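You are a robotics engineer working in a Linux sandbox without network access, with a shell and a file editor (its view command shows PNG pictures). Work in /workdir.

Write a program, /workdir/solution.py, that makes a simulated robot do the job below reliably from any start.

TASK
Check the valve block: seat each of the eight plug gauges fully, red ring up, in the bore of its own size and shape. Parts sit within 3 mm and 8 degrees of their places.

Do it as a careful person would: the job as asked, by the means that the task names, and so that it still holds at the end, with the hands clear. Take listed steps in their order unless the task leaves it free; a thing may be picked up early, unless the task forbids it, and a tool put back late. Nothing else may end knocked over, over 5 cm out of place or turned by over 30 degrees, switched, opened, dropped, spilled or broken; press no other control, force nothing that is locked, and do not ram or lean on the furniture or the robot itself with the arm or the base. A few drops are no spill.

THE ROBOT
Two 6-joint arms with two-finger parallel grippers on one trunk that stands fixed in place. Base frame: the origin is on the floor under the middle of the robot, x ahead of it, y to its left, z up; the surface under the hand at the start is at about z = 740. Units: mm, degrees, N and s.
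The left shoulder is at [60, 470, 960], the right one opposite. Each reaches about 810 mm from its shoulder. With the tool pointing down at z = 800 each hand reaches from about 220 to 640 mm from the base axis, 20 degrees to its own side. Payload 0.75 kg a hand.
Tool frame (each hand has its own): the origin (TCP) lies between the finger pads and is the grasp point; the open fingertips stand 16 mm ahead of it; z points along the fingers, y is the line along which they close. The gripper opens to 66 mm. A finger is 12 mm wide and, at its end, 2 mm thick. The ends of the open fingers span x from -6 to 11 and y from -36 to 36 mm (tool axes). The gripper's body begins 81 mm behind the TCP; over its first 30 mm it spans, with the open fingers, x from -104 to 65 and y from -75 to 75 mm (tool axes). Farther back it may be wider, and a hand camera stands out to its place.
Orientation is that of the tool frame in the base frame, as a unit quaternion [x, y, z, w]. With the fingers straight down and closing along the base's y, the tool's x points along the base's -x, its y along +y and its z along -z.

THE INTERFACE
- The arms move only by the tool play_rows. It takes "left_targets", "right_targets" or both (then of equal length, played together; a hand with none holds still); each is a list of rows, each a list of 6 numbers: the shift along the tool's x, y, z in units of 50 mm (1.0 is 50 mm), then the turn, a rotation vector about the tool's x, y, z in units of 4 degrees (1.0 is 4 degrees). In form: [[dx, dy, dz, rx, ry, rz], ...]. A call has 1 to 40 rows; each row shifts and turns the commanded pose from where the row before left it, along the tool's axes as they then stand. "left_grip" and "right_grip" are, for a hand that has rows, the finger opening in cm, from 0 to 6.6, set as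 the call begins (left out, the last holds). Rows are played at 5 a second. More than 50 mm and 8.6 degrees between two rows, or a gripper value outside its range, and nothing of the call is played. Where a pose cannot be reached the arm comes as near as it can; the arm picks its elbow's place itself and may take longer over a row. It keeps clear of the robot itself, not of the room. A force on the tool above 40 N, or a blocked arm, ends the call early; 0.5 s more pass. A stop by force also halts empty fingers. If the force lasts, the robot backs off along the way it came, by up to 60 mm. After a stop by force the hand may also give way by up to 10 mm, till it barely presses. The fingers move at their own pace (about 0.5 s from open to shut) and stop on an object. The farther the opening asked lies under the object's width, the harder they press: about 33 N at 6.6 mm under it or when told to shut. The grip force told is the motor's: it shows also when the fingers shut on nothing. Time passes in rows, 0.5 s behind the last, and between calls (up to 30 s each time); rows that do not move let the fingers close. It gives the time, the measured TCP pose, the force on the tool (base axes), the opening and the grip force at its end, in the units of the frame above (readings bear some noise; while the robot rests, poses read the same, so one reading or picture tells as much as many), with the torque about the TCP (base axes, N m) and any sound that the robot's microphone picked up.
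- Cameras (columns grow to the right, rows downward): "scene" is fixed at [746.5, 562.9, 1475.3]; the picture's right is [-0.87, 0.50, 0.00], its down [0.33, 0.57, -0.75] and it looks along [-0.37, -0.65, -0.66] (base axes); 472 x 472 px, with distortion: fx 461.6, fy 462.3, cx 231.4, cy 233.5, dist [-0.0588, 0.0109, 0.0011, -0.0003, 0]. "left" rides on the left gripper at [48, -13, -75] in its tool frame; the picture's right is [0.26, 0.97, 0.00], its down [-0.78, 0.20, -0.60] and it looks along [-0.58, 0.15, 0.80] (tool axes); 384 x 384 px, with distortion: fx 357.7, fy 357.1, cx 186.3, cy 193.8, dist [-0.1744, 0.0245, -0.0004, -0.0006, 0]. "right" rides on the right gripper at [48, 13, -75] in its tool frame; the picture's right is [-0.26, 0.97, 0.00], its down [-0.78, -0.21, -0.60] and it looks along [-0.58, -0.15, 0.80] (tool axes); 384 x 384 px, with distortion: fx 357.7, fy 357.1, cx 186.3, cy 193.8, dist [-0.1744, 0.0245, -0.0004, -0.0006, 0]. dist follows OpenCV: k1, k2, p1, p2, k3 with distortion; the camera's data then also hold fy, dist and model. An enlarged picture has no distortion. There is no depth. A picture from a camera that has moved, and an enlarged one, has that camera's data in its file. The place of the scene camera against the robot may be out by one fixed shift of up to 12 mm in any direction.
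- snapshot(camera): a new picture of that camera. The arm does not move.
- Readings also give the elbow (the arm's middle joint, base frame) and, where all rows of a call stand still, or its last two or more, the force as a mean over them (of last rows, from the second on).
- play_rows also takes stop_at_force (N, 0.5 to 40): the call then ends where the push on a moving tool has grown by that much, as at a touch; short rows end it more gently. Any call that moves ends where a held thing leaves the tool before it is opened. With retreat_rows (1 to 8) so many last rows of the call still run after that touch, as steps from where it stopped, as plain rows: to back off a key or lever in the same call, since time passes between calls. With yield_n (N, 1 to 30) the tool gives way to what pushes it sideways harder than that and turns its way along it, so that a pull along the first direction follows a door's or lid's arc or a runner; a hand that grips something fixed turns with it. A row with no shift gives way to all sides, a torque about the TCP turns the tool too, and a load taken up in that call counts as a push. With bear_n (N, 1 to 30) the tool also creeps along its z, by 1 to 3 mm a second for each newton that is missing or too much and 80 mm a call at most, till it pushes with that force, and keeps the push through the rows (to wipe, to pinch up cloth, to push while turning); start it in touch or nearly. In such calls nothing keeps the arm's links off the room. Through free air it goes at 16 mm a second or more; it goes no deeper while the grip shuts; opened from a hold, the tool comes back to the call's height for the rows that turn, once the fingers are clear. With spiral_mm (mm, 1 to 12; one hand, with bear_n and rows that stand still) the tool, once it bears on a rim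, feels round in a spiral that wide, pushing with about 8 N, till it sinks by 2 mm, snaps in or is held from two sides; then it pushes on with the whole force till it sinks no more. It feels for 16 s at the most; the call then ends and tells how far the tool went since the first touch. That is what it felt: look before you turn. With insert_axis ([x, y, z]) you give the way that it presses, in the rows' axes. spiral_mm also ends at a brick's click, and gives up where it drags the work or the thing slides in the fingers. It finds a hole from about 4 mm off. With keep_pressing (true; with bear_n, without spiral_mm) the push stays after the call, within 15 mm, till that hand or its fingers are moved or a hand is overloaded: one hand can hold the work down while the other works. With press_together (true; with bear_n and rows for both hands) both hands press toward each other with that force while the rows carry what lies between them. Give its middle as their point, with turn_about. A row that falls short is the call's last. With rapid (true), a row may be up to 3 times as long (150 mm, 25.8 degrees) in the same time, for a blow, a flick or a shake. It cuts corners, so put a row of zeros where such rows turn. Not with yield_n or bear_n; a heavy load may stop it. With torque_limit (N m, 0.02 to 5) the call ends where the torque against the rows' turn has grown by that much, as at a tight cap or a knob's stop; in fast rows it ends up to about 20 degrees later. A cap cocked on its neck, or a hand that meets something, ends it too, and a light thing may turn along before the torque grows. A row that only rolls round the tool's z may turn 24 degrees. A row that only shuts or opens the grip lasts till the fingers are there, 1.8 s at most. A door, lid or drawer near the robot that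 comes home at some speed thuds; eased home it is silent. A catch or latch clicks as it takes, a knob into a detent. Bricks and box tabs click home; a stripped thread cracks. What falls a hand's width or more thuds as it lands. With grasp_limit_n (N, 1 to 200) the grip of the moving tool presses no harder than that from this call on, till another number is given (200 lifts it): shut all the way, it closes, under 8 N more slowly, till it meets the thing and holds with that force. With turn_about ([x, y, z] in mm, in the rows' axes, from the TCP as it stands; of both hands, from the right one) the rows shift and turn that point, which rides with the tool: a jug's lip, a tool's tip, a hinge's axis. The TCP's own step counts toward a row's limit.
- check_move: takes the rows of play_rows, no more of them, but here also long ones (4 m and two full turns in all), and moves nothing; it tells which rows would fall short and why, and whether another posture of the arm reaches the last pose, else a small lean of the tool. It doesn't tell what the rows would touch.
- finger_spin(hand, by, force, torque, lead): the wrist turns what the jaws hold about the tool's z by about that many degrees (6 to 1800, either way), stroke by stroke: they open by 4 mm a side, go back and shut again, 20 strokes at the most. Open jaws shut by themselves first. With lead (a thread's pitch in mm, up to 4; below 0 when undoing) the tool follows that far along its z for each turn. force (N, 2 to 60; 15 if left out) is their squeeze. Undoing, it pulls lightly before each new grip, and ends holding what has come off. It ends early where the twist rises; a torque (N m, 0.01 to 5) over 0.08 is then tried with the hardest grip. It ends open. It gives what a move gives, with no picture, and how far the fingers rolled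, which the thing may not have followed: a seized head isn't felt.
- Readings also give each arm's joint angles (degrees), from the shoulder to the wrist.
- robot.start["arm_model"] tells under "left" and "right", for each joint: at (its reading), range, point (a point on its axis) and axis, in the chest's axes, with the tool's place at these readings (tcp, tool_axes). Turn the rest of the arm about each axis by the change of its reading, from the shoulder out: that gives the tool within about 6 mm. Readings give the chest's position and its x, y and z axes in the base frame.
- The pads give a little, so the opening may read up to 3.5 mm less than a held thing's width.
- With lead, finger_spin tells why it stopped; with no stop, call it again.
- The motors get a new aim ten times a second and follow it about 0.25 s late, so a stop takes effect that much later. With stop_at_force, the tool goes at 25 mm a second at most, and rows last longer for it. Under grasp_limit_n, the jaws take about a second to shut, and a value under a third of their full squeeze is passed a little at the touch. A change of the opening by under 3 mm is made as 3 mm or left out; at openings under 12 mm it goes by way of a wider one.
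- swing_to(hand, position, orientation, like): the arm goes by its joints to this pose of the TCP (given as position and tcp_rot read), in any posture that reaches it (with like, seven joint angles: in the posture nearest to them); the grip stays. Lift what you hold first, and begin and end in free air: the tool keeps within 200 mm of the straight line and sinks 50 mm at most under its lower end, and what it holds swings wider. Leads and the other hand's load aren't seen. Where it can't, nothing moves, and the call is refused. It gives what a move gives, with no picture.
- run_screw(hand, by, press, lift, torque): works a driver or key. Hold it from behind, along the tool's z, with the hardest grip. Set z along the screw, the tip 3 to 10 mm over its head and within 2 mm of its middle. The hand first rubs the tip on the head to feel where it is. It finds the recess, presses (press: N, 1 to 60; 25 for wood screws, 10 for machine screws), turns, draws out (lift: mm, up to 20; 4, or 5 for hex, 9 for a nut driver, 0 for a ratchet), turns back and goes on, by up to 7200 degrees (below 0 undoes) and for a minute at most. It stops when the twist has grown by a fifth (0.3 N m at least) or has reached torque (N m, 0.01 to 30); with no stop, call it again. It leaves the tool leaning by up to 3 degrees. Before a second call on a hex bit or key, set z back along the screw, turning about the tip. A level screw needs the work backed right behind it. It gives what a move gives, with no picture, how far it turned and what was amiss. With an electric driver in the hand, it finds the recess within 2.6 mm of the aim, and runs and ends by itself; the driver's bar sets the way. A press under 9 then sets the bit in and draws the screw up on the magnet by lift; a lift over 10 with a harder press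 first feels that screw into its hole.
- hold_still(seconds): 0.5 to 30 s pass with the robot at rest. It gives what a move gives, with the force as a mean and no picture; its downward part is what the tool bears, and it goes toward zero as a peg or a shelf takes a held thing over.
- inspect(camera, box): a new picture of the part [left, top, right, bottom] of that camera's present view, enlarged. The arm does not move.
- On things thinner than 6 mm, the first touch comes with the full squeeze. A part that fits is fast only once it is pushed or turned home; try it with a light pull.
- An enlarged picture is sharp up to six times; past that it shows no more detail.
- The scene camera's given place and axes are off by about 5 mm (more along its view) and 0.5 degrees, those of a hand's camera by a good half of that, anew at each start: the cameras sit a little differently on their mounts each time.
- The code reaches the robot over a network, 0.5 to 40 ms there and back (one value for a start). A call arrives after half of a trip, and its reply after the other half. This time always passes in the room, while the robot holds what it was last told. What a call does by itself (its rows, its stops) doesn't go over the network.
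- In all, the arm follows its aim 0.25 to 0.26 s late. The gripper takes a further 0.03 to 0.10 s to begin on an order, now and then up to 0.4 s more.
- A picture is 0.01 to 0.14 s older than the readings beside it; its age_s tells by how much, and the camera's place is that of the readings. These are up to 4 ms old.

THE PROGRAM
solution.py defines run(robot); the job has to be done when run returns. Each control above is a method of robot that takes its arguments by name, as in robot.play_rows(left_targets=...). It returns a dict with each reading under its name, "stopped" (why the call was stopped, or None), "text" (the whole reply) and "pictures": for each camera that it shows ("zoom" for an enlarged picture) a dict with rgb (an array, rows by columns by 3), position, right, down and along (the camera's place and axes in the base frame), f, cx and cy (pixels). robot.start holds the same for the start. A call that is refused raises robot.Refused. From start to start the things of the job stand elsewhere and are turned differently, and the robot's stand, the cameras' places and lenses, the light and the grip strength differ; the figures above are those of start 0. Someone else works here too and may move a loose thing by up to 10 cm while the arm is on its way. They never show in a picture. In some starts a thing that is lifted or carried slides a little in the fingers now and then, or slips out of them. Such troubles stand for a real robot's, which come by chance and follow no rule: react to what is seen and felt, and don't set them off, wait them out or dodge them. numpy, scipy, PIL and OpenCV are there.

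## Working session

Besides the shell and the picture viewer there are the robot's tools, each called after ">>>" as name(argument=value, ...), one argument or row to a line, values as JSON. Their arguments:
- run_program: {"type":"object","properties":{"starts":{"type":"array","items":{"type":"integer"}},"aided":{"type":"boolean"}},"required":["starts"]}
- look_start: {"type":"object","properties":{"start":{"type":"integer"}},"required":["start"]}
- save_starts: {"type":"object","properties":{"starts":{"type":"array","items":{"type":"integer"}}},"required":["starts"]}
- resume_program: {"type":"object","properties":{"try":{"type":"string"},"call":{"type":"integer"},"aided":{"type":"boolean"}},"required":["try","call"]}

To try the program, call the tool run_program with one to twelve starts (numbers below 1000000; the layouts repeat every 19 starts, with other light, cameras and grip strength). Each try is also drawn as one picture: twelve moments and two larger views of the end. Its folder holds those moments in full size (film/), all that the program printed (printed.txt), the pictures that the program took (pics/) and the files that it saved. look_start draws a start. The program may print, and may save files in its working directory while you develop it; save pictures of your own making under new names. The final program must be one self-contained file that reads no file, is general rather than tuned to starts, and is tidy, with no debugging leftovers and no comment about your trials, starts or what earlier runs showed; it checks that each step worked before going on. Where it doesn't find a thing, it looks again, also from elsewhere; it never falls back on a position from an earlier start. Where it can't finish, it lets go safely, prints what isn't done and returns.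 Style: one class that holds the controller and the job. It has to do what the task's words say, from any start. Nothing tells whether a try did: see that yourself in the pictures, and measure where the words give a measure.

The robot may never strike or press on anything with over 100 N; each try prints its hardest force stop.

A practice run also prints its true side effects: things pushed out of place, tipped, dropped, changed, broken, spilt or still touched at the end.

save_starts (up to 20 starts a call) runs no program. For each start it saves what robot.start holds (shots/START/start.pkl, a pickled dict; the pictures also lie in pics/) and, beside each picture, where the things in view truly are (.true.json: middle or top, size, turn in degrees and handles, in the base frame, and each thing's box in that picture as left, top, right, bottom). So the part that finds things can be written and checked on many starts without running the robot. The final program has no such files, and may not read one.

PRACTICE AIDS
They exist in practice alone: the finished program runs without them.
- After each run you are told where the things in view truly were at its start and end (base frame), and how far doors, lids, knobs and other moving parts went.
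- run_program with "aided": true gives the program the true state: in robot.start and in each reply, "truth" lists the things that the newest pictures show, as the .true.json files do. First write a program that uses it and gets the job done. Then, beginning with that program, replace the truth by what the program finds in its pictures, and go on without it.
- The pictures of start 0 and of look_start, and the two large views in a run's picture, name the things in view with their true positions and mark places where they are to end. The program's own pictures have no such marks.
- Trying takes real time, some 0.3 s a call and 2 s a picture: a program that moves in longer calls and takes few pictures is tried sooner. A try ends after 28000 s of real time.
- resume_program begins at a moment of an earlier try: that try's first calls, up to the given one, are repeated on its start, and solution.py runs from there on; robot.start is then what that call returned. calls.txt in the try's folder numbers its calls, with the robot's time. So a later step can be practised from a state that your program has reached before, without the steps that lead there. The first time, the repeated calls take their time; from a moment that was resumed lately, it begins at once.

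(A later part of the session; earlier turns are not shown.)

```bash
cd /workdir; cat src/a_geom.py src/b_model.py src/c_vision.py
```

```text
import numpy as np
import cv2
from types import SimpleNamespace as Record
from scipy.optimize import linear_sum_assignment
from scipy.spatial.transform import Rotation

# Poses are 4 x 4 matrices; lengths are in mm and angles in degrees.
UP = np.array([0.0, 0.0, 1.0])


def frame(R=np.eye(3), p=(0, 0, 0)):
    T = np.eye(4)
    T[:3, :3], T[:3, 3] = R, p
    return T


def inv(T):
    return frame(T[:3, :3].T, -T[:3, :3].T @ T[:3, 3])


def apply(T, points):
    return np.asarray(points, float) @ T[:3, :3].T + T[:3, 3]


def exp(v):
    """The pose of a shift and a rotation vector."""
    return frame(cv2.Rodrigues(np.radians(np.array(v[3:], float)))[0], v[:3])


def log(T):
    return np.r_[T[:3, 3], Rotation.from_matrix(T[:3, :3]).as_rotvec(degrees=True)]


def shift(x, y, z):
    return frame(p=(x, y, z))


def rz(angle):
    c, s = np.cos(np.radians(angle)), np.sin(np.radians(angle))
    return np.array([[c, -s, 0], [s, c, 0], [0, 0, 1]])


def ry(angle):
    c, s = np.cos(np.radians(angle)), np.sin(np.radians(angle))
    return np.array([[c, 0, s], [0, 1, 0], [-s, 0, c]])


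def wrap(angle, period=360):
    return (angle + period / 2) % period - period / 2


def unit(v):
    return v / (np.linalg.norm(v, axis=-1, keepdims=True) + 1e-12)


def heading(v):
    return np.degrees(np.arctan2(v[1], v[0]))


def between(a, b):
    return np.degrees(np.arccos(np.clip(unit(a) @ unit(b), -1, 1)))


def pointing(azimuth, lean):
    """Tool axes with the fingers down, leaning towards the azimuth; the camera is behind."""
    return rz(azimuth) @ ry(180 - lean)


# ---------------------------------------------------------------- shapes

STEEL, RED, GREEN, DARK = 0, 1, -1, 2
# Each gauge: the turn after which its section repeats (0: round), and its bore in the block's top.
BORES = {
    "triangle": (120, (23, 69, 40)), "half round": (360, (23, 23, 145)),
    "medium round": (0, (23, -23, 0)), "square": (90, (23, -69, -15)),
    "large round": (0, (-23, 69, 0)), "flat": (180, (-23, 23, -35)),
    "small round": (0, (-23, -23, 0)), "hexagon": (60, (-23, -69, 20)),
}
RADIUS, LENGTH, BORE_DEPTH = 11.35, 82.0, 18.0
TABLE, BLOCK_TOP = 740.0, 766.0
WORK_MIDDLE, WORK_REACH = (480, 0), (370, 560)


def polygon(corners, inradius):
    turn = np.arange(corners) * 2 * np.pi / corners
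    return np.c_[np.cos(turn), np.sin(turn)] * inradius / np.cos(np.pi / corners)


def rectangle(x0, x1, y0, y1):
    return np.array([[x1, y1], [x0, y1], [x0, y0], [x1, y0]], float)


def section(kind, grow=0.0):
    """The outline of a gauge's end, grown all round."""
    if kind == "flat":
        return rectangle(-10.5 - grow, 10.5 + grow, -4 - grow, 4 + grow)
    if kind == "half round":
        turn = np.linspace(-1, 1, 17) * (np.pi / 2 + np.arcsin(grow / (11 + grow)))
        return np.c_[np.cos(turn), np.sin(turn)] * (11 + grow) - [3, 0]
    corners, inradius = {"triangle": (3, 17 / 3), "square": (4, 7.5), "hexagon": (6, 8.5), "small round": (32, 5.5),
                         "medium round": (32, 8), "large round": (32, 10.5)}[kind]
    return polygon(corners, inradius + grow)


def box(x, y, low, high):
    return np.array([[a, b, c] for a in (-x, x) for b in (-y, y) for c in (low, high)], float)


def level(outline, z):
    return np.c_[outline, np.full(len(outline), z)]


def along_edges(a, b, step):
    """Points spread along the edges from a to b, their directions and the edge of each."""
    count = np.maximum(1, np.round(np.linalg.norm(b - a, axis=1) / step)).astype(int)
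    edge = np.repeat(np.arange(len(a)), count)
    part = np.concatenate([(np.arange(n) + 0.5) / n for n in count])
    return a[edge] + (b - a)[edge] * part[:, None], unit(b - a)[edge], edge


def solid(paint, *levels):
    """A convex body lofted through rising outlines, with its face planes and its edge points."""
    rings = np.array([level(*ring) for ring in levels])
    ahead = np.roll(rings, -1, 1)
    sides = unit(np.cross((ahead - rings)[:-1], rings[1:] - rings[:-1]))
    cap = np.tile(UP, (1, rings.shape[1], 1))
    bands = np.concatenate([-cap, sides, cap])
    a, b, face, other = (np.concatenate(pair).reshape(-1, 3) for pair in (
        (rings, rings[:-1]), (ahead, rings[1:]), (bands[:-1], sides), (bands[1:], np.roll(sides, 1, 1))))
    points, directions, edge = along_edges(a, b, 1.8)
    normals = np.vstack([sides.reshape(-1, 3), -UP, UP])
    offsets = (normals * np.vstack([rings[:-1].reshape(-1, 3), rings[0, 0], rings[-1, 0]])).sum(1)
    middle = rings.mean((0, 1))
    return Record(paint=paint, normals=normals, offsets=offsets, points=points, directions=directions,
                  faces=np.stack([face[edge], other[edge]]), middle=middle,
                  radius=np.linalg.norm(rings - middle, axis=2).max())


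def thinned(body, keep):
    """The body with only some of its edge points."""
    return Record(**{**vars(body), "points": body.points[keep], "directions": body.directions[keep], "faces": body.faces[:, keep]})


def gauge_solids(kind):
    """A gauge about its axis, from the tip of its long end up; with no kind, its ends only hide what is behind them."""
    neck, handle, name = polygon(32, 3.8), polygon(32, RADIUS), kind or "medium round"
    ends = [solid(STEEL, (section(name), 74), (section(name), LENGTH - 0.5), (section(name, -0.5), LENGTH)),
            solid(STEEL, (section(name, -0.8), 0), (section(name), 0.8), (section(name), 26))]
    return [solid(GREEN, (neck, 26), (handle, 30), (handle, 66)), solid(RED, (handle, 66), (handle, 71), (neck, 74)),
            *(end if kind else thinned(end, []) for end in ends)]


GAUGE = {kind: gauge_solids(kind) for kind in [None, *BORES]}


def twist(kind, angle):
    """How far a fit may turn a gauge about its axis: by this angle, or not at all where the turn doesn't show."""
    return angle if kind and BORES[kind][0] else 0.01


def first_hit(bodies, rays):
    """Depth and paint of what each ray from the camera meets first among (solid, pose) pairs."""
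    depth, paint = np.full(len(rays), np.inf), np.full(len(rays), STEEL)
    way = unit(rays)
    for body, pose in bodies:
        near = np.flatnonzero(np.linalg.norm(np.cross(way, apply(pose, body.middle)), axis=1) < body.radius)
        normals = body.normals @ pose[:3, :3].T
        slope = rays[near] @ normals.T
        reach = (body.offsets + normals @ pose[:3, 3]) / np.where(slope == 0, 1e-9, slope)
        enter, leave = np.where(slope < 0, reach, 0).max(1), np.where(slope < 0, np.inf, reach).min(1)
        hit = (enter < leave) & (enter < depth[near])
        depth[near[hit]], paint[near[hit]] = enter[hit], body.paint
    return depth, paint


def solid_edges(solids, pose):
    """Points and directions on the outlines and creases that face the camera."""
    eye, points, directions = inv(pose)[:3, 3], [], []
    for body in solids:
        front = ((eye - body.points) * body.faces).sum(2) > 0
        sharp = (body.faces[0] * body.faces[1]).sum(1) < 0.9
        keep = (front[0] != front[1]) | (front[0] & sharp)
        points.append(body.points[keep])
        directions.append(body.directions[keep])
    return np.vstack(points), np.vstack(directions)


TIP_X = 3.5


def finger_solids(gap, length=70, paint=DARK):
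    """The two wedge-shaped fingers in the tool's frame, from their tips back."""
    def cut(side, back):
        inner, outer = gap / 2 + 0.087 * back, gap / 2 + 1.9 + min(0.45 * back, 15 + 0.15 * back)
        return rectangle(TIP_X - 5 - 0.33 * back, TIP_X + 5 + 0.2 * back, *sorted([side * inner, side * outer])), 16 - back
    return [solid(paint, *[cut(side, back) for back in sorted({length, min(length, 50), 0}, reverse=True)]) for side in (1, -1)]


def block_solids():
    """The block about the middle of its top, and the chamfered mouths of its bores; they hide nothing."""
    block = solid(STEEL, (rectangle(-46, 46, -92, 92), -26), (rectangle(-46, 46, -92, 92), -0.8),
                  (rectangle(-45.2, 45.2, -91.2, 91.2), 0))
    parts = [thinned(block, np.s_[::3])]
    for kind, (_, (x, y, turn)) in BORES.items():
        wall, mouth = (section(kind, grow) @ rz(turn)[:2, :2].T + [x, y] for grow in (0.25, 1.25))
        bore = solid(STEEL, (wall, -5), (wall, -1), (mouth, 0))
        bore.faces[bore.faces[..., 2] < 0.99] *= -1
        parts.append(thinned(bore, bore.points[:, 2] > -1.1))
    for part in parts:
        part.radius = 0
    return parts


def bore_pose(kind):
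    """The mouth of a bore in the block's frame."""
    x, y, turn = BORES[kind][1]
    return frame(rz(turn), [x, y, 0])


BLOCK = block_solids()


# ---------------------------------------------------------------- pictures

def prepare(picture):
    """An undistorted picture as brightness and tint (red above zero, green below), with its lens."""
    rgb = picture["rgb"].astype(np.float32)
    tint = rgb[..., 0] - 2 * rgb[..., 1] + rgb[..., 2]
    return Record(rgb=rgb, f=picture["f"], centre=np.array([picture["cx"], picture["cy"]]),
                  grey=cv2.GaussianBlur(rgb.mean(2), (0, 0), 0.8), tint=cv2.GaussianBlur(tint, (0, 0), 1.0))


def project(view, points):
    return points[..., :2] / np.maximum(points[..., 2:], 1) * view.f + view.centre


def sample(image, pixels):
    grid = pixels.reshape(len(pixels), -1, 2).astype(np.float32)
    values = cv2.remap(image, grid, None, cv2.INTER_LINEAR, borderMode=cv2.BORDER_CONSTANT, borderValue=(np.nan,) * 3)
    return values.reshape(pixels.shape[:-1] + image.shape[2:])


def visible_edges(points, directions, pose, bodies, margin):
    """The edge points that no body hides, their normals in the picture and the change of tint across them."""
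    seen = apply(pose, points)
    keep = (seen[:, 2] > 15) & (first_hit(bodies, seen / seen[:, 2:])[0] > seen[:, 2] - 0.3)
    points, seen, way = points[keep], seen[keep], directions[keep] @ pose[:3, :3].T
    rays = seen / seen[:, 2:]
    stretch = way[:, :2] - rays[:, :2] * way[:, 2:]
    tangent = unit(stretch)
    normal = np.c_[-tangent[:, 1], tangent[:, 0], np.zeros(len(rays))]
    across = np.array([-0.25, 0.25, -margin, margin])[:, None, None] * normal / seen[:, 2:]
    depth, paint = (a.reshape(4, -1) for a in first_hit(bodies, (rays + across).reshape(-1, 3)))
    keep = ~((paint == DARK) & (depth < seen[:, 2] - 1)).any(0)
    tint = np.where(paint == DARK, 0, paint)
    keep &= (tint[0] != tint[1]) | (tint[0] == 0)
    return Record(points=points[keep], seen=seen[keep], normal=normal[keep, :2], change=np.sign(tint[1] - tint[0])[keep],
                  tangent=tangent[keep], length=np.minimum(np.linalg.norm(stretch[keep], axis=1) / 0.4, 1))


def find_edges(view, edges, reach):
    """For each edge point, the offset in mm of the likeliest step in the picture; nan where there is none."""
    scale = view.f / edges.seen[:, 2]
    pitch = np.maximum(0.5, reach * scale / 16)
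    steps = np.arange(-18, 19)
    pixels = project(view, edges.seen)[:, None] + edges.normal[:, None] * (steps * pitch[:, None])[..., None]
    spread = edges.tangent[:, None] * (0.4 * scale)[:, None, None]
    grey, tint = (sum(sample(image, pixels + k * spread) for k in (-1, 0, 1)) / 3 for image in (view.grey, view.tint))
    inside = ~np.isnan(grey).any(1)
    coloured = (edges.change != 0)[:, None]
    profile = np.nan_to_num(np.where(coloured, tint * edges.change[:, None] / 3, grey))
    slope = profile[:, 3:] - profile[:, :-3]
    slope = np.where(coloured, slope, np.abs(slope))
    offset = (steps[1:-2] + 0.5) * (pitch / scale)[:, None]
    peak = (slope[:, 1:-1] >= slope[:, 2:]) & (slope[:, 1:-1] > slope[:, :-2]) & (slope[:, 1:-1] > 2.5)
    merit = peak * np.sqrt(np.abs(slope[:, 1:-1])) * np.exp(-(offset[:, 1:-1] / reach) ** 2)
    row, best = np.arange(len(scale)), merit.argmax(1) + 1
    a, b, c = (slope[row, best + k] for k in (-1, 0, 1))
    found = offset[row, best] + 0.5 * (a - c) / np.minimum(a - 2 * b + c, -1e-6) * pitch / scale
    return np.where(inside & (merit.max(1) > 0) & (np.abs(found) < 1.5 * reach), found, np.nan), inside


def fit(views, shape, pose, others, spread, reaches):
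    """Refine the pose of a shape before the camera until its edges lie on those in the views.

    The shape is a list of solids, or edge points with their directions; others are the bodies
    that may hide it, and spread is how far the given pose may be off (shifts, then turns).
    """
    start, prior = pose, np.diag(1 / np.square(np.array(spread, float)))
    for reach in reaches:
        if isinstance(shape, list):
            edges = visible_edges(*solid_edges(shape, pose), pose, others + [(body, pose) for body in shape], 1 + reach / 2)
        else:
            edges = visible_edges(*shape, pose, others, 1.5 + reach / 2)
        if len(edges.points) < 10:
            return Record(pose=pose, information=np.zeros((6, 6)), count=0, share=0.0, coloured=0.0)
        found, inside = np.full(len(edges.points), np.nan), np.zeros(len(edges.points), bool)
        for view in sorted(views, key=lambda view: view.f):
            offsets, within = find_edges(view, edges, reach)
            found[within], inside = offsets[within], inside | within
        gradient = np.c_[edges.normal, -(edges.normal * edges.seen[:, :2]).sum(1) / edges.seen[:, 2]] @ pose[:3, :3]
        jacobian = np.c_[gradient, np.radians(np.cross(edges.points, gradient))]
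        usable, offsets = ~np.isnan(found), np.nan_to_num(found)
        trust = usable * np.where(edges.change != 0, 1.0, 0.5) / 0.3 ** 2
        drift, step = -log(inv(pose) @ start), np.zeros(6)
        for _ in range(5):
            weight = trust / (1 + ((offsets - jacobian @ step) / (0.35 * reach)) ** 2)
            information = jacobian.T @ (jacobian * weight[:, None])
            step = np.linalg.solve(information + prior, jacobian.T @ (weight * offsets) - prior @ drift)
        pose = pose @ exp(step)
    match = usable * np.exp(-((offsets - jacobian @ step) / 0.3) ** 2) * edges.length
    share, coloured = (match[part].sum() / max(1, edges.length[part].sum()) for part in (inside, inside & (edges.change != 0)))
    return Record(pose=pose, information=information, count=inside.sum(), share=share, coloured=coloured)


def likely_ends(view, pose, others):
    """For each kind, the turn about the axis at which its short end best explains what shows of the red top."""
    red = GAUGE[None][1]
    grid = np.mgrid[-11:11.1:0.6, -11:11.1:0.6].reshape(2, -1).T
    radius = np.linalg.norm(grid, axis=1)
    points = np.c_[grid, np.interp(radius, [3.8, RADIUS], [74, 71])][radius < RADIUS - 0.5]
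    seen = apply(pose, points)
    rgb = sample(view.rgb, project(view, seen))
    keep = (first_hit(others + [(red, pose)], seen / seen[:, 2:])[0] > seen[:, 2] - 0.5) & ~np.isnan(rgb[:, 0])
    points, rgb = points[keep], rgb[keep]
    redness = np.clip((rgb[:, 0] - rgb[:, 1:].max(1)) / (rgb[:, 0] + 10) * 8 - 2, -1, 1)
    rays = inv(pose)[:3, 3] - points
    rise = np.linspace(74, LENGTH, 7)[:, None] - points[:, 2]
    passes = points[:, :2] + rays[:, :2] * (rise / rays[:, 2])[..., None]
    radius, angle = np.linalg.norm(passes, axis=2), np.round(np.degrees(np.arctan2(passes[..., 1], passes[..., 0]))).astype(int)
    ways = np.array([rz(a)[:2, 0] for a in range(360)])
    result = {}
    for kind, (period, _) in BORES.items():
        end = GAUGE[kind][2]
        walls = np.abs(end.normals[:, 2]) < 0.1
        extent = 1 / (ways @ end.normals[walls, :2].T / end.offsets[walls]).max(1)
        turns = np.arange(0, max(period, 1), 3)
        hidden = (radius < extent[(angle - turns[:, None, None]) % 360]).any(1)
        score = (1 - 2 * hidden) @ redness / max(1, len(redness))
        result[kind] = (score.max(), turns[score.argmax()])
    return result


def find_fingers(view, pose, gap):
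    """The tool's pose before its own camera, from the dark outline of the fingers."""
    fingers = finger_solids(gap, 35, STEEL)
    points, directions = solid_edges(fingers, pose)
    keep = points[:, 2] > -17
    edges = visible_edges(points[keep], directions[keep], pose, [(body, pose) for body in fingers], 1)
    across = np.c_[edges.normal, np.zeros(len(edges.seen))]
    ahead, behind = (np.isfinite(first_hit([(body, pose) for body in fingers], edges.seen + s * across)[0]) for s in (0.5, -0.5))
    outline = ahead != behind
    outward = (across * np.where(behind, 1.3, -1.3)[:, None])[outline]
    shifts = np.mgrid[-12:13:1.5, -12:13:1.5, -15:16:3].reshape(3, -1).T
    seen, light = edges.seen[outline] + shifts[:, None], np.log(view.grey + 8)
    contrast = sample(light, project(view, seen + outward)) - sample(light, project(view, seen - outward))
    start = shift(*shifts[np.clip(np.nan_to_num(contrast), -0.4, 0.4).sum(1).argmax()]) @ pose
    rim = edges.points[outline]
    way = directions[[np.abs(points - point).sum(1).argmin() for point in rim]]
    return fit([view], (rim, way), start, [], [5, 5, 5, 0.2, 0.2, 0.2], (2.5, 1.5, 1, 0.7))


def colours(view):
    """Per pixel: 1 where it is the red of a gauge, -1 where it is its green, else 0."""
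    r, g, b = cv2.split(cv2.GaussianBlur(view.rgb, (0, 0), 1.0))
    return ((r > 1.55 * g + 4) & (r > 1.55 * b + 4)).astype(np.float32) - ((g > 1.2 * r + 3) & (g > 1.1 * b + 3))


def painted(view, bodies, step):
    """The colours that the bodies would show on a grid of pixels, and where a finger is in front."""
    columns, rows = np.meshgrid(*[np.arange(0, len(view.grey), step)] * 2)
    rays = np.c_[(np.c_[columns.ravel(), rows.ravel()] - view.centre) / view.f, np.ones(rows.size)]
    paint = first_hit(bodies, rays)[1].reshape(rows.shape)
    return np.where(paint == DARK, 0, paint).astype(np.float32), paint == DARK


def match_colours(view, pose, others, reach):
    """Shift a gauge across the view, by up to reach, to where its colours agree best with the picture."""
    depth = apply(pose, [0, 0, 55])[2]
    step = max(1, int(view.f / depth))
    model = painted(view, [(body, pose) for body in GAUGE[None]], step)[0]
    seen, known = colours(view)[::step, ::step], painted(view, others, step)
    free = ~known[1] & (known[0] == 0)
    if not model.any():
        return pose
    span = int(reach * view.f / depth / step) + 1
    score = sum(cv2.matchTemplate(np.pad(np.where(free, (seen == paint) - 0.3, 0).astype(np.float32), span),
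                                  (model == paint).astype(np.float32), cv2.TM_CCORR) for paint in (RED, GREEN))
    row, column = np.array(np.unravel_index(score.argmax(), score.shape)) - span
    return shift(column * step * depth / view.f, row * step * depth / view.f, 0) @ pose


def on_level(view, camera, pixels, height):
    """Where the rays through these pixels meet a level plane."""
    rays = np.c_[(pixels - view.centre) / view.f, np.ones(len(pixels))] @ camera[:3, :3].T
    return camera[:3, 3] + rays * ((height - camera[2, 3]) / np.minimum(rays[:, 2], -1e-3))[:, None]


def stray_colours(view, camera, known, margin):
    """The gauge colours in the working area that the known bodies, widened by a margin in mm, do not account for."""
    colour, size = colours(view), len(view.grey)
    rows, columns = np.nonzero(colour)
    places = on_level(view, camera, np.c_[columns, rows], BLOCK_TOP)
    outside = (np.abs(places[:, :2] - WORK_MIDDLE) > WORK_REACH).any(1)
    colour[rows[outside], columns[outside]] = 0
    width = int(margin * view.f / (camera[2, 3] - TABLE) * 0.75) * 2 + 1
    covered = cv2.resize(np.abs(painted(view, known, 2)[0]), (size, size), interpolation=cv2.INTER_NEAREST)
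    return colour * (cv2.dilate(covered, np.ones((width, width))) == 0)


def green_patches(view, camera, colour):
    """The places of the coloured patches that have some green and are big enough for a part of a gauge, the biggest first."""
    count, labels, _, middles = cv2.connectedComponentsWithStats(cv2.dilate((colour != 0).astype(np.uint8), np.ones((3, 3))))
    places = on_level(view, camera, middles[1:], BLOCK_TOP)
    pixel = (np.linalg.norm(places - camera[:3, 3], axis=1) / view.f) ** 2
    green, red = (np.bincount(labels[colour == paint], minlength=count)[1:] * pixel for paint in (GREEN, RED))
    return [places[index] for index in np.argsort(-green) if green[index] > 25 and green[index] + red[index] > 110]


def guess_gauge(view, camera, colour, tilts):
    """Among gauges on the table at these tilts, the pose that best covers the colours, and its score."""
    rows, columns = np.nonzero(colour == GREEN)
    seeds = np.c_[columns, rows][::len(rows) // 500 + 1]
    pattern = [(z, turn, RADIUS, GREEN / 25) for z in (34, 41, 48, 55, 62) for turn in (-60, -28, 0, 28, 60)]
    pattern += [(68.5, turn, RADIUS, RED / 10) for turn in (-50, -25, 0, 25, 50)]
    pattern += [(z, turn, 15, 1 / 20) for z in (35, 48, 61) for turn in (-90, 90)] + [(20, 0, 0, 1 / 20), (74, 0, RADIUS, 1 / 20)]
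    height, turn, radius, weight = np.array(pattern).T[..., None]
    wanted = np.arange(len(pattern)) < 30
    best = (0.0, None)
    for axes in (rz(azimuth) @ ry(tilt) for tilt in tilts for azimuth in range(0, 360 if tilt else 1, 12)) if len(seeds) else ():
        axis = axes[:, 2]
        middles = on_level(view, camera, seeds, TABLE + 48 * axis[2] + RADIUS * (1 - axis[2]))[:, None]
        side = unit(np.cross(axis, camera[:3, 3] - middles))
        outward = np.cos(np.radians(turn)) * np.cross(side, axis) + np.sin(np.radians(turn)) * side
        seen = np.nan_to_num(sample(colour, project(view, apply(inv(camera), middles + (height - 48) * axis + radius * outward))))
        score = (np.where(wanted, seen, np.minimum(seen, 0)) @ weight)[:, 0] + 0.08 * (axis[2] == 1)
        if score.max() > best[0]:
            best = (score.max(), frame(axes, middles[score.argmax(), 0] - 48 * axis))
    return best


def match_block(view, pose, reach, turns, heights, filled=()):
    """Slide and turn the block in its plane to where its open bores lie on dark holes and its filled ones under handles."""
    rims = [(part, part.points[:, 2] == 0) for part, kind in zip(BLOCK[1:], BORES) if kind not in filled]
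    points = np.vstack([np.empty((0, 3))] + [part.points[top] for part, top in rims])
    inward = np.vstack([np.empty((0, 2))] + [unit(part.faces[0][top, :2]) for part, top in rims])
    handles = np.vstack([np.empty((0, 2))] + [polygon(16, 7) + BORES[kind][1][:2] for kind in filled])
    half, pitch = int(reach / 1.5) + 64, 1.5
    grid = np.stack(np.meshgrid(*[np.arange(-half, half + 1) * pitch] * 2, [0.0]), -1)[:, :, 0]
    best = (-np.inf, pose)
    for height in heights:
        flat = sample(np.log(view.grey + 10), project(view, apply(pose, grid + height * UP)))
        slopes = np.nan_to_num([cv2.Sobel(cv2.GaussianBlur(flat, (0, 0), 0.9), cv2.CV_32F, *way) / 8 for way in ((1, 0), (0, 1))])
        slopes /= np.hypot(*slopes) + 0.02
        tinted = np.nan_to_num(sample(np.abs(colours(view)), project(view, apply(pose, grid + (height + 35) * UP))))
        for turn in turns:
            plane, score = rz(turn)[:2, :2].T, 0
            for image, places, weights in zip([*slopes, tinted], [points[:, :2]] * 2 + [handles], [*(-inward @ plane).T, 1.5]):
                template, spots = np.zeros((129, 129), np.float32), np.round(places @ plane / pitch).astype(int) + 64
                np.add.at(template, (spots[:, 1], spots[:, 0]), weights)
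                score = score + cv2.matchTemplate(image, template, cv2.TM_CCORR)
            if score.max() > best[0]:
                row, column = np.array(np.unravel_index(score.argmax(), score.shape)) - half + 64
                best = (score.max(), pose @ frame(rz(turn), [column * pitch, row * pitch, height]))
    return best[1]


def map_table(view, camera, middle):
    """A grid on the table round a point, and for each cell how far all round it the table shows plain."""
    grid = np.stack(np.meshgrid(*[np.arange(-360, 361, 3.0) + at for at in middle[:2]], [TABLE]), -1)[:, :, 0]
    light = np.nan_to_num(sample(np.log(cv2.GaussianBlur(view.rgb, (0, 0), 0.8) + 20), project(view, apply(inv(camera), grid))))
    smooth = (cv2.morphologyEx(light, cv2.MORPH_GRADIENT, np.ones((3, 3))).max(2) < 0.09) & (light[..., 0] > 0)
    labels = cv2.connectedComponents(smooth.astype(np.uint8), connectivity=4)[1]
    top = labels == np.bincount(labels[70:-70, 70:-70][smooth[70:-70, 70:-70]], minlength=1).argmax()
    return Record(grid=grid, space=cv2.distanceTransform(np.pad(top & smooth, 1).astype(np.uint8), cv2.DIST_L2, 5)[1:-1, 1:-1] * 3)


def space_at(table, points):
    return np.nan_to_num(sample(table.space, (points[..., :2] - table.grid[0, 0, :2]) / 3))


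def bare_spots(table, near):
    """The roomiest places of the table towards a point, each with a cost for being tight."""
    merit, spots = np.minimum(table.space, 48) - np.linalg.norm(table.grid[..., :2] - near, axis=2) / 12, []
    merit[table.space < 24] = -np.inf
    while np.isfinite(merit.max()) and len(spots) < 14:
        spot, space = table.grid.reshape(-1, 3)[merit.argmax()], table.space.flat[merit.argmax()]
        spots.append((spot, max(0, 40 - space) / 8))
        merit[np.linalg.norm(table.grid - spot, axis=2) < 55] = -np.inf
    return spots
```

```bash
cd /workdir; cat src/d_arm.py src/d_plan.py src/e_ctl.py
```

```text
# ---------------------------------------------------------------- arms

JOINTS = [0, 1, 3, 4, 5, 6]
# Within this angle of its straight posture, the wrist cannot follow a straight line.
STRAIGHT = 8.0
# The upper front edge of the beam that carries the arms, ahead of and above the shoulders.
BEAM = (118.0, -122.0)


def forward(arm, q):
    """The tool's pose at these joint angles."""
    forearm = rz(q[0]) @ ry(q[1] + q[2])
    R = forearm @ rz(q[3]) @ ry(q[4]) @ rz(q[5])
    return frame(R, arm.shoulder + arm.links @ [(rz(q[0]) @ ry(q[1] + arm.crook))[:, 2], forearm[:, 2], R[:, 2]])


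def inverse(arm, poses, roll=0.0):
    """Joint angles for tool poses, with the forearm's roll nearest to roll, and the wrist's distance from the shoulder."""
    upper, lower, hand = arm.links
    wrist = poses[..., :3, 3] - hand * poses[..., :3, 2] - arm.shoulder
    stretch = np.linalg.norm(wrist, axis=-1)
    turn, fall = np.arctan2(wrist[..., 1], wrist[..., 0]), np.arccos(wrist[..., 2] / stretch)
    lift, drop = (np.arccos(np.clip((a * a + stretch ** 2 - b * b) / (2 * a * stretch), -1, 1))
                  for a, b in ((upper, lower), (lower, upper)))
    forearm = Rotation.from_euler("ZY", np.stack([turn, fall + drop], -1).reshape(-1, 2)).as_matrix()
    M = (forearm.transpose(0, 2, 1) @ poses[..., :3, :3].reshape(-1, 3, 3)).reshape(poses.shape[:-2] + (3, 3))
    q = np.degrees(np.stack([turn, fall - lift, lift + drop, np.arctan2(M[..., 1, 2], M[..., 0, 2]),
                             np.arccos(np.clip(M[..., 2, 2], -1, 1)), np.arctan2(M[..., 2, 1], -M[..., 2, 0])], -1))
    q += [0, -arm.crook, arm.crook, 0, 0, 0]
    flipped = wrap(q * [1, 1, 1, 1, -1, 1] + [0, 0, 0, 180, 0, 180])
    return np.where(np.abs(wrap(q[..., 3:4] - roll)) > 90, flipped, q), stretch


def droop(arm, q):
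    """How far the arm's weight pulls each joint past its command."""
    upper, lower = np.sin(np.radians([q[1] + arm.crook, q[1] + q[2]]))
    hand = forward(arm, q)[:3, 2] @ rz(q[0])[:, 0]
    return np.array([0, 0.88 * upper + 0.65 * lower + 0.12 * hand, 0.55 * lower + 0.13 * hand, 0, 0.3 * hand, 0])


def stiction(arm, q):
    """How far each motor's aim has to lead before the joint gives up its friction."""
    return np.array([0.23, 0.13 + 0.52 * abs(droop(arm, q)[1]), 0.43, 0.11, 0.13, 0.26])


def new_arm(name, start):
    """An arm's geometry from the robot's own model, with what is yet to be learnt about its errors."""
    model = start["arm_model"][name]
    chest = frame(np.array(start["chest axes"]).T, start["chest position"])
    joints = np.array([model["point"][1], model["point"][3], model["point"][5], model["tcp"]])
    side = 1 if name == "right" else -1
    upper = (joints[1] - joints[0]) @ rz(side * model["at"][0])
    return Record(name=name, side=side, signs=np.array([side, 1, 1, side, 1, side]), shoulder=apply(chest, joints[0]),
                  links=np.linalg.norm(np.diff(joints, axis=0), axis=1),
                  crook=heading(upper[::-2]) - model["at"][1], limits=np.array(model["range"])[JOINTS].T,
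                  errors=np.zeros(9), doubt=np.diag([1.5, 1.5, 1.5, 2, 2, 2.5, 10, 10, 4]) ** 2.0,
                  trim=np.zeros(6), q=None, aim=None, gap=None, looked_from=None, eye=None, held=None, grip=None,
                  located=False, parked=False, failed=[])


def true_pose(arm, q, errors):
    """The tool's pose in the map, given the errors of the six joints' readings and of the arm's stand."""
    return shift(*errors[6:]) @ forward(arm, q + errors[:6])


def joints_for(arm, pose, roll=0.0):
    """The readings at which the tool truly has this pose."""
    return inverse(arm, shift(*-arm.errors[6:]) @ pose, roll)[0] - arm.errors[:6]


def steadied(q, roll):
    """With the wrist nearly straight, the angles that keep this roll of the forearm and point the tool almost alike."""
    turn = wrap(q[3] - roll) * np.clip(2 - abs(q[4]) / STRAIGHT, 0, 1)
    return np.r_[q[:3], q[3] - turn, q[4] * np.cos(np.radians(turn)), q[5] + turn]


def lens_pose(picture):
    left, _, right = np.linalg.svd(np.array([picture["right"], picture["down"], picture["along"]]).T)
    return frame(left @ right, picture["position"])


# ---------------------------------------------------------------- grasps

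TURNS = np.array([frame(rz(turn)) for turn in range(0, 360, 5)])
OPEN_GAP, LYING_GAP, RELEASE_GAP, DRAG_GAP = 44.0, 36.0, 31.0, 13.0
CLEAR, DRAG_WAY = TABLE + LENGTH + 22, 50.0
# What it costs, beside the awkwardness of the poses, to stand a gauge on the table or to lay it down on the way.
DETOUR, RELAY = 8.0, 30.0


def spun(hands):
    """Tool poses in a gauge's frame, each turned round its axis in steps of five degrees."""
    return TURNS @ np.array(hands)[:, None]


def grasps(leans, height, distance):
    """All tool poses in a gauge's frame that aim at its axis at this height, from this distance."""
    return spun([frame(pointing(0, lean), height * UP) @ shift(-TIP_X, 0, -distance) for lean in leans])


STANDING_GRASPS = np.vstack([grasps([0, 5, 10, 15, 20, 25, 30, 37, 45, 52], 61, 9), grasps([56, 60, 65, 72], 64, 10.5)])
LYING_GRASPS = np.vstack([grasps([-60, -52, -45, 37, 45, 52, 58, 65, 72], 58, 11),
                          grasps([-135, -120, -105, -90, -75, 90, 105, 120, 135], 48, 11)])
# For dragging a lying gauge, the fingertips pinch one of its ends or are pressed astride its handle.
PINCHES = np.vstack([grasps(np.outer([-1, 1], [37, 45, 52, 60, 72]).flat, 75, 13),
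                     grasps(np.outer([-1, 1], [108, 120, 128, 135, 143]).flat, 7, 13)])
CRADLES = grasps(np.outer([-1, 1], [60, 75, 90, 105, 120]).flat, 48, 22)


def hand_points(gap):
    """Points on the fingers, open or shut on a handle, and on the gripper's body, camera and wrist, in the tool's frame."""
    fingers = [[TIP_X + x * (5 + (0.2 if x > 0 else 0.33) * back), side * y, 16 - back]
               for back in (0, 8, 16, 24, 32, 45, 60, 78) for x in (-1, 0, 1) for side in (-1, 1)
               for y in np.linspace(gap / 2 + 1.9 + min(0.45 * back, 15 + 0.15 * back), min(gap / 2, RADIUS), 3)[:3 if x else 1]]
    body = [[x, y, -81] for x in np.linspace(-104, 65, 9) for y in np.linspace(-75, 75, 8)]
    body += [[x, y, -111] for x in (-104, 65) for y in np.linspace(-75, 75, 8)]
    lens = [[x, y, z] for x, z in ((39, -64), (71, -64), (71, -96)) for y in (-29, -10, 10, 29)]
    wrist = [[*corner, z] for corner in polygon(10, 42) for z in range(-130, -240, -21)]
    return np.array(fingers), np.array(body + lens + wrist)


def excess(value, limit, scale):
    return (np.maximum(value - limit, 0) / scale) ** 2


def strain(arm, tools):
    """How awkward tool poses are for the arm, infinite beyond its reach, and the joint angles."""
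    q, stretch = inverse(arm, shift(*-arm.errors[6:]) @ tools)
    q -= arm.errors[:6]
    slack = (np.minimum(q - arm.limits[0], arm.limits[1] - q) / [8, 2.5, 8, 8, 8, 8]).min(-1)
    cost = excess(stretch, 540, 25) + excess(-slack, -3, 1.2) + excess(-slack, 0, 0.1) + (q[..., 3] / 45) ** 2
    return np.where((stretch < 598) & (slack > -0.4), cost, np.inf), q


def room(points, posts):
    """The least distance from each set of points to upright posts (x, y, top, radius)."""
    least = np.full(len(points), np.inf)
    for x, y, top, radius in posts:
        beside = np.hypot(points[..., 0] - x, points[..., 1] - y) - radius
        least = np.minimum(least, np.maximum(beside, points[..., 2] - top + RADIUS - radius).min(-1))
    return least


def effort(arm, tools, gap, posts, table, watched=None):
    """The cost of lowering the tool to these poses among the posts, with a clear sight of the watched point.

    A pose like one at which the arm has failed costs more.
    """
    flat = tools.reshape(-1, 4, 4)
    (low, high), q = strain(arm, np.stack([flat, shift(0, 0, 105) @ flat]))
    cost = np.maximum(low, high) + excess(np.abs(q[0, :, 3] - q[1, :, 3]), 15, 10)
    cost += excess(-np.abs(q[0, :, 4]), -2 * STRAIGHT, 3)
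    for failed in arm.failed:
        cost += 6 * np.exp(-np.square((flat - failed)[:, :3] / [0.7, 0.7, 0.7, 25]).sum((1, 2)))
    able = np.isfinite(cost)
    fingers, body, lens = (points @ flat[able, :3, :3].transpose(0, 2, 1) + flat[able, None, :3, 3]
                           for points in (*hand_points(gap), arm.eye[None, :3, 3]))
    space = np.minimum(room(fingers, posts), room(body, posts) - 4)
    floor = body[..., 2].min(1) - TABLE
    cost[able] += excess(-space, -10, 4) + excess(-floor, -40, 10) + excess(np.abs(flat[able, 2, 1]), 0.08, 0.11)
    if able.any():
        cost[able] += excess((TABLE + 22 * (space_at(table, body) < 3) - body[..., 2]).max(1), -15, 5)
    beam = (np.concatenate([fingers, body], 1) - arm.errors[6:] - arm.shoulder)[..., ::2] - BEAM
    beam = np.linalg.norm(np.maximum(beam, 0), axis=2).min(1)
    cost[able] += np.where((space > 0) & (floor > 10) & (beam > 5), excess(-beam, -25, 6), np.inf)
    if watched is not None:
        sight = watched + (lens + 25 * UP - watched) * np.linspace(0.15, 0.6, 6)[:, None]
        cost[able] += np.clip(1 - room(sight, posts) / 10, 0, 1.5) * 1.5
    return cost.reshape(tools.shape[:-2])


def best_turn(cost, period, extra=np.zeros(72)):
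    """For each grasp, the least cost among the turns of the gauge that a period allows, and that turn's pose."""
    steps = np.arange(0, 72, period // 5 or 1)
    costs = np.array([np.roll(cost, -step, -1) + extra[step] for step in steps])
    return costs.min(0), TURNS[steps[costs.argmin(0)]]


def leaning(hands):
    """The angle between the fingers and the gauge's axis, below zero where the camera is on the upper side."""
    return np.degrees(np.arctan2(-hands[..., 2, 0], -hands[..., 2, 2]))


def upright(pose):
    return pose[2, 2] > np.cos(np.radians(8))


def opening(pose):
    """How wide to open the fingers for a gauge at this pose."""
    return OPEN_GAP if upright(pose) else LYING_GAP


# ---------------------------------------------------------------- the job

class GaugeJob:
    """Keeps a map of the block and the gauges, and of each arm's errors against it, and seats gauge after gauge.

    A step that did not work raises RuntimeError; the table is then surveyed anew and the job goes on from there.
    """

    def __init__(self, robot):
        self.robot, self.reading = robot, robot.start
        self.arms = [new_arm(name, robot.start) for name in ("left", "right")]
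        self.scene = lens_pose(robot.start["pictures"]["scene"])
        self.block, self.table, self.gauges, self.spots, self.clutter, self.setbacks = None, None, [], [], [], 0
        self.take_reading(robot.start)
        for arm in self.arms:
            arm.aim = arm.q
            arm.eye = inv(forward(arm, arm.q)) @ lens_pose(robot.start["pictures"][arm.name])

    # ------------------------------------------------------------ moving

    def take_reading(self, reply):
        """Keep each arm's joint angles, sharpened by the finer reading of its position."""
        self.reading = reply
        for arm in self.arms:
            q = np.array(reply[arm.name + "_joint angles"])[JOINTS] * arm.signs
            place = forward(arm, q)[:3, 3]
            levers = np.array([forward(arm, q + 0.01 * step)[:3, 3] - place for step in np.eye(6)]).T / 0.01
            miss = np.array(reply[arm.name + "_position"]) - place
            arm.q = q + levers.T @ np.linalg.solve(levers @ levers.T + np.eye(3), miss)
            arm.gap = reply[arm.name + "_finger_gap"]

    def take_move(self, arm, reply):
        """Take the readings after a move, and make sure that it ran through and that a held gauge is still there."""
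        self.take_reading(reply)
        if reply["stopped"]:
            arm.aim = arm.q + droop(arm, arm.q)
            raise RuntimeError(f"the {arm.name} arm was stopped: {reply['stopped']}")
        if arm.held and arm.gap < 4:
            self.let_go(arm, OPEN_GAP)
            raise RuntimeError("the gauge has left the fingers")

    def tool(self, arm):
        return true_pose(arm, arm.q, arm.errors)

    def play(self, arm, path, gap=None, free=True):
        """Lead the arm through joint readings, each motor's aim ahead by its joint's stiction.

        Where a joint has run freely, its reading at the end shows where its aim stands.
        """
        def astray():
            miss = log(inv(forward(arm, path[-1])) @ forward(arm, arm.q))
            return free and (np.linalg.norm(miss[:3]) > 11 or np.linalg.norm(miss[3:]) > 4)

        begin, lead, aims = arm.q, arm.aim - arm.q, [arm.aim]
        for last, q in zip([begin, *path], path):
            limit = stiction(arm, q)
            lead = np.clip(np.clip(lead, -limit, limit) + 5 * (q - last), -limit, limit)
            aims.append(q + lead)
        if gap is None and min(abs(aim[4]) for aim in aims) < STRAIGHT:
            self.swing(arm, *aims[:0:-3][::-1])
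        else:
            self.send_rows(arm, aims, gap)
            if astray():
                self.swing(arm, aims[-1])
        if astray():
            raise RuntimeError(f"the {arm.name} arm doesn't get where it should")
        arm.aim = aims[-1] + (arm.q - path[-1]) * (free & (np.abs(arm.q - begin) > 0.4))

    def send_rows(self, arm, aims, gap):
        """Take the motors' aims from the first of these to the last without a halt."""
        commands, rows = [forward(arm, aim - droop(arm, aim)) for aim in aims], []
        for a, b in zip(commands, commands[1:]):
            way = log(inv(a) @ b)
            count = int(max(np.linalg.norm(way[:3]) / 45, np.linalg.norm(way[3:]) / 8)) + 1
            poses = [exp(way * part / count) for part in range(count + 1)]
            rows += [(log(inv(c) @ d) / [50, 50, 50, 4, 4, 4]).tolist() for c, d in zip(poses, poses[1:])]
        rows.append([0.0] * 6)
        grip = {} if gap is None else {arm.name + "_grip": gap / 10}
        for first in range(0, len(rows), 40):
            self.take_move(arm, self.robot.play_rows(**{arm.name + "_targets": rows[first:first + 40]}, **grip))

    def glide(self, arm, pose, step=20, free=True):
        """Go to a pose in a straight line."""
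        start, path = self.tool(arm), [arm.q]
        way = log(inv(start) @ pose)
        steps = int(max(np.linalg.norm(way[:3]) / step, np.linalg.norm(way[3:]) / 4)) + 1
        roll = joints_for(arm, pose, arm.q[3])[3] if pose[2, 3] < start[2, 3] else arm.q[3]
        for part in np.arange(1, steps + 1) / steps:
            path.append(steadied(joints_for(arm, start @ exp(way * part), path[-1][3]), roll))
        self.play(arm, path[1:], free=free)

    def swing(self, arm, *aims):
        """Set the motors' aims one after the other, more exactly than rows do, and let the arm settle."""
        for aim in aims:
            offset = arm.trim - droop(arm, aim)
            q, like = np.clip(aim + offset, *arm.limits + [[0.1], [-0.1]]), np.zeros(7)
            command, like[JOINTS], arm.aim = forward(arm, q), q * arm.signs, q - offset
            self.take_move(arm, self.robot.swing_to(hand=arm.name, position=command[:3, 3].tolist(), like=like.tolist(),
                                                    orientation=Rotation.from_matrix(command[:3, :3]).as_quat().tolist()))
        self.take_move(arm, self.robot.hold_still(seconds=0.5))

    def stroke(self, arm, pose):
        """Lift a little and come down on a pose with every joint's friction taken up from one side, which repeats closely.

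        What the joints still miss goes into the trim for the next stroke.
        """
        top, goal = (joints_for(arm, shift(0, 0, height) @ pose, arm.q[3]) for height in (11, 0))
        way = np.where(goal - top > -0.03, 1, -1)
        lead = way * stiction(arm, goal)
        self.swing(arm, top - lead - 0.4 * way, top + lead, goal + lead)
        miss = np.clip(arm.q - goal, -0.8, 0.8)
        arm.aim, arm.trim = arm.aim + 0.4 * miss, arm.trim - 0.4 * miss

    def push(self, arm, depth):
        """Go on straight down from the end of a stroke."""
        self.swing(arm, arm.aim + joints_for(arm, shift(0, 0, -depth) @ self.tool(arm), arm.q[3]) - arm.q)

    def set_gap(self, arm, gap):
        self.play(arm, [arm.q] * 5, gap, free=False)

    def lacking(self, arm, poses):
        """How much higher the tool has to be for the hand and its load to pass over everything."""
        points = np.vstack([*hand_points(arm.gap), *([apply(arm.grip, box(8, 8, 0, LENGTH))] if arm.held else [])])
        return CLEAR - (poses[..., 2, :3] @ points.T).min(-1) - poses[..., 2, 3]

    def above(self, arm, pose):
        return shift(0, 0, max(0, self.lacking(arm, pose))) @ pose

    def rise(self, arm):
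        if self.lacking(arm, self.tool(arm)) > 8:
            self.glide(arm, self.above(arm, self.tool(arm)), 12)

    def travel(self, arm, pose, gap=None):
        """Go by the joints, over everything on the table, to above a pose."""
        self.rise(arm)
        if gap and abs(gap - arm.gap) > 3:
            self.set_gap(arm, gap)
        roll, pose = joints_for(arm, pose)[3], self.above(arm, pose)
        goal, way = steadied(joints_for(arm, pose, roll), roll), np.linalg.norm(pose[:3, 3] - self.tool(arm)[:3, 3])
        path = np.linspace(arm.q, goal, int(max(way / 28, np.abs(goal - arm.q).max() / 5)) + 2)[1:]
        for q in path[:-1]:
            passing = true_pose(arm, q, arm.errors)
            q[1] -= np.degrees(max(0, self.lacking(arm, passing)) / np.linalg.norm(passing[:2, 3] - arm.shoulder[:2]))
        arm.parked = False
        self.play(arm, path)

    def park(self, arm):
        """Take the hand to its own side, clear of the other arm and of the scene camera's view."""
        if not arm.parked:
            azimuth = -22 * arm.side
            self.travel(arm, frame(pointing(azimuth, 0), arm.shoulder + rz(azimuth) @ [260, 0, 50]))
            arm.parked = True

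    # ------------------------------------------------------------ looking

    def picture(self, arm, points=None):
        """An undistorted picture from a hand, or with no arm of the scene: whole, or enlarged round points before the camera."""
        camera = arm.name if arm else "scene"
        lens = self.robot.start["pictures"][camera]
        size = len(lens["rgb"])
        corner, side = np.zeros(2), size
        if points is not None:
            flat = points[:, :2] / np.maximum(points[:, 2:], 10)
            square = np.minimum((flat ** 2).sum(1, keepdims=True), 1.0)
            flat = flat * (1 + lens["dist"][0] * square + lens["dist"][1] * square ** 2)
            pixels = np.clip(flat * lens["f"] + [lens["cx"], lens["cy"]], 0, size)
            side = int(np.clip(np.ptp(pixels, axis=0).max(), size / 6, size))
            corner = np.clip((pixels.min(0) + pixels.max(0) - side) / 2, 0, size - side)
        left, top = (int(value) for value in corner)
        return prepare(self.robot.inspect(camera=camera, box=[left, top, left + side, top + side])["pictures"]["zoom"])

    def camera(self, arm):
        return self.tool(arm) @ arm.eye if arm else self.scene

    def bodies(self, arm, without=None):
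        """The known things that can hide others from a camera, posed before it."""
        world = inv(self.camera(arm))
        poses = [(gauge, gauge.pose) for gauge in self.gauges if gauge.pose is not None]
        poses += [(holder.held, self.tool(holder) @ holder.grip) for holder in self.arms if holder.held]
        found = [(body, world @ pose) for gauge, pose in poses if gauge is not without for body in GAUGE[gauge.kind]]
        return found + ([(body, inv(arm.eye)) for body in finger_solids(arm.gap)] if arm else [])

    def learn(self, arm, thing, result):
        """Share what a fit shows between the arm's errors, which drift as it moves, and the thing's own pose."""
        moved = np.linalg.norm(arm.q - arm.looked_from) if arm.looked_from is not None else 0
        doubt = np.diag(np.r_[[0.02 + 0.004 * moved] * 6, [0.15 + 0.01 * moved] * 3, thing.doubt]) ** 2
        doubt[:9, :9] += arm.doubt
        back = inv(thing.pose) @ self.tool(arm)
        levers = [log(back @ inv(true_pose(arm, arm.q, arm.errors + 0.01 * step)) @ thing.pose) / 0.01 for step in np.eye(9)]
        change = np.c_[np.transpose(levers), np.eye(6)]
        noise = 2 * np.linalg.inv(result.information + 1e-4 * np.eye(6)) + np.diag([0.05, 0.05, 0.1, 0.2, 0.2, 0.1]) ** 2
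        gain = doubt @ change.T @ np.linalg.inv(change @ doubt @ change.T + noise)
        errors, pose, step = arm.errors, thing.pose, np.zeros(15)
        for _ in range(3):
            step = gain @ (log(inv(thing.pose) @ self.camera(arm) @ result.pose) + change @ step)
            arm.errors, thing.pose = errors + step[:9], pose @ exp(step[9:])
        arm.doubt, arm.looked_from = (doubt - gain @ change @ doubt)[:9, :9], arm.q

    def viewpoint(self, arm, points, weights, near, without=None):
        """A pose clear above everything, close to the given one, from which the hand's camera sees most of the points."""
        azimuth, radial = heading(near[:3, 1]) - 90, heading(near[:3, 3] - arm.shoulder)
        levelled = [frame(axes, near[:3, 3]) for axes in (near[:3, :3], pointing(azimuth, 25), pointing(azimuth, 5),
                                                          pointing(radial, 25), pointing(radial, 5))]
        poses = np.array([shift(*(rz(heading(pose[:3, 1]) - 90) @ [-back, side, self.lacking(arm, pose) + up])) @ pose
                          for pose in levelled for back in range(-50, 226, 25) for side in range(-60, 61, 30) for up in (0, 50)])
        cost = strain(arm, poses)[0] / 20 + np.linalg.norm(poses[:, :3, 3] - near[:3, 3], axis=1) / 1000
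        cost += np.arccos(np.clip(((poses[:, :3, :3] * near[:3, :3]).sum((1, 2)) - 1) / 2, -1, 1)) / 2
        cameras = poses @ arm.eye
        rays = points - cameras[:, None, :3, 3]
        seen = rays @ cameras[:, :3, :3]
        shown = (np.abs(seen[..., :2]) < 0.5 * seen[..., 2:]).all(2)
        riding = [(body, inv(arm.eye)) for body in finger_solids(arm.gap if arm.held else OPEN_GAP)]
        riding += [(body, inv(arm.eye) @ arm.grip) for body in GAUGE[arm.held.kind]] if arm.held else []
        shown[shown] = np.isinf(first_hit(riding, seen[shown] / seen[shown][:, 2:])[0])
        sight = points[:, None] + rays[:, :, None] / rays[:, :, None, 2:] * np.linspace(8, 64, 8)[:, None]
        shown[shown] = room(sight[shown], self.posts(without)[3:]) > 0
        return poses[(shown @ weights / weights.sum() - cost).argmax()]
```

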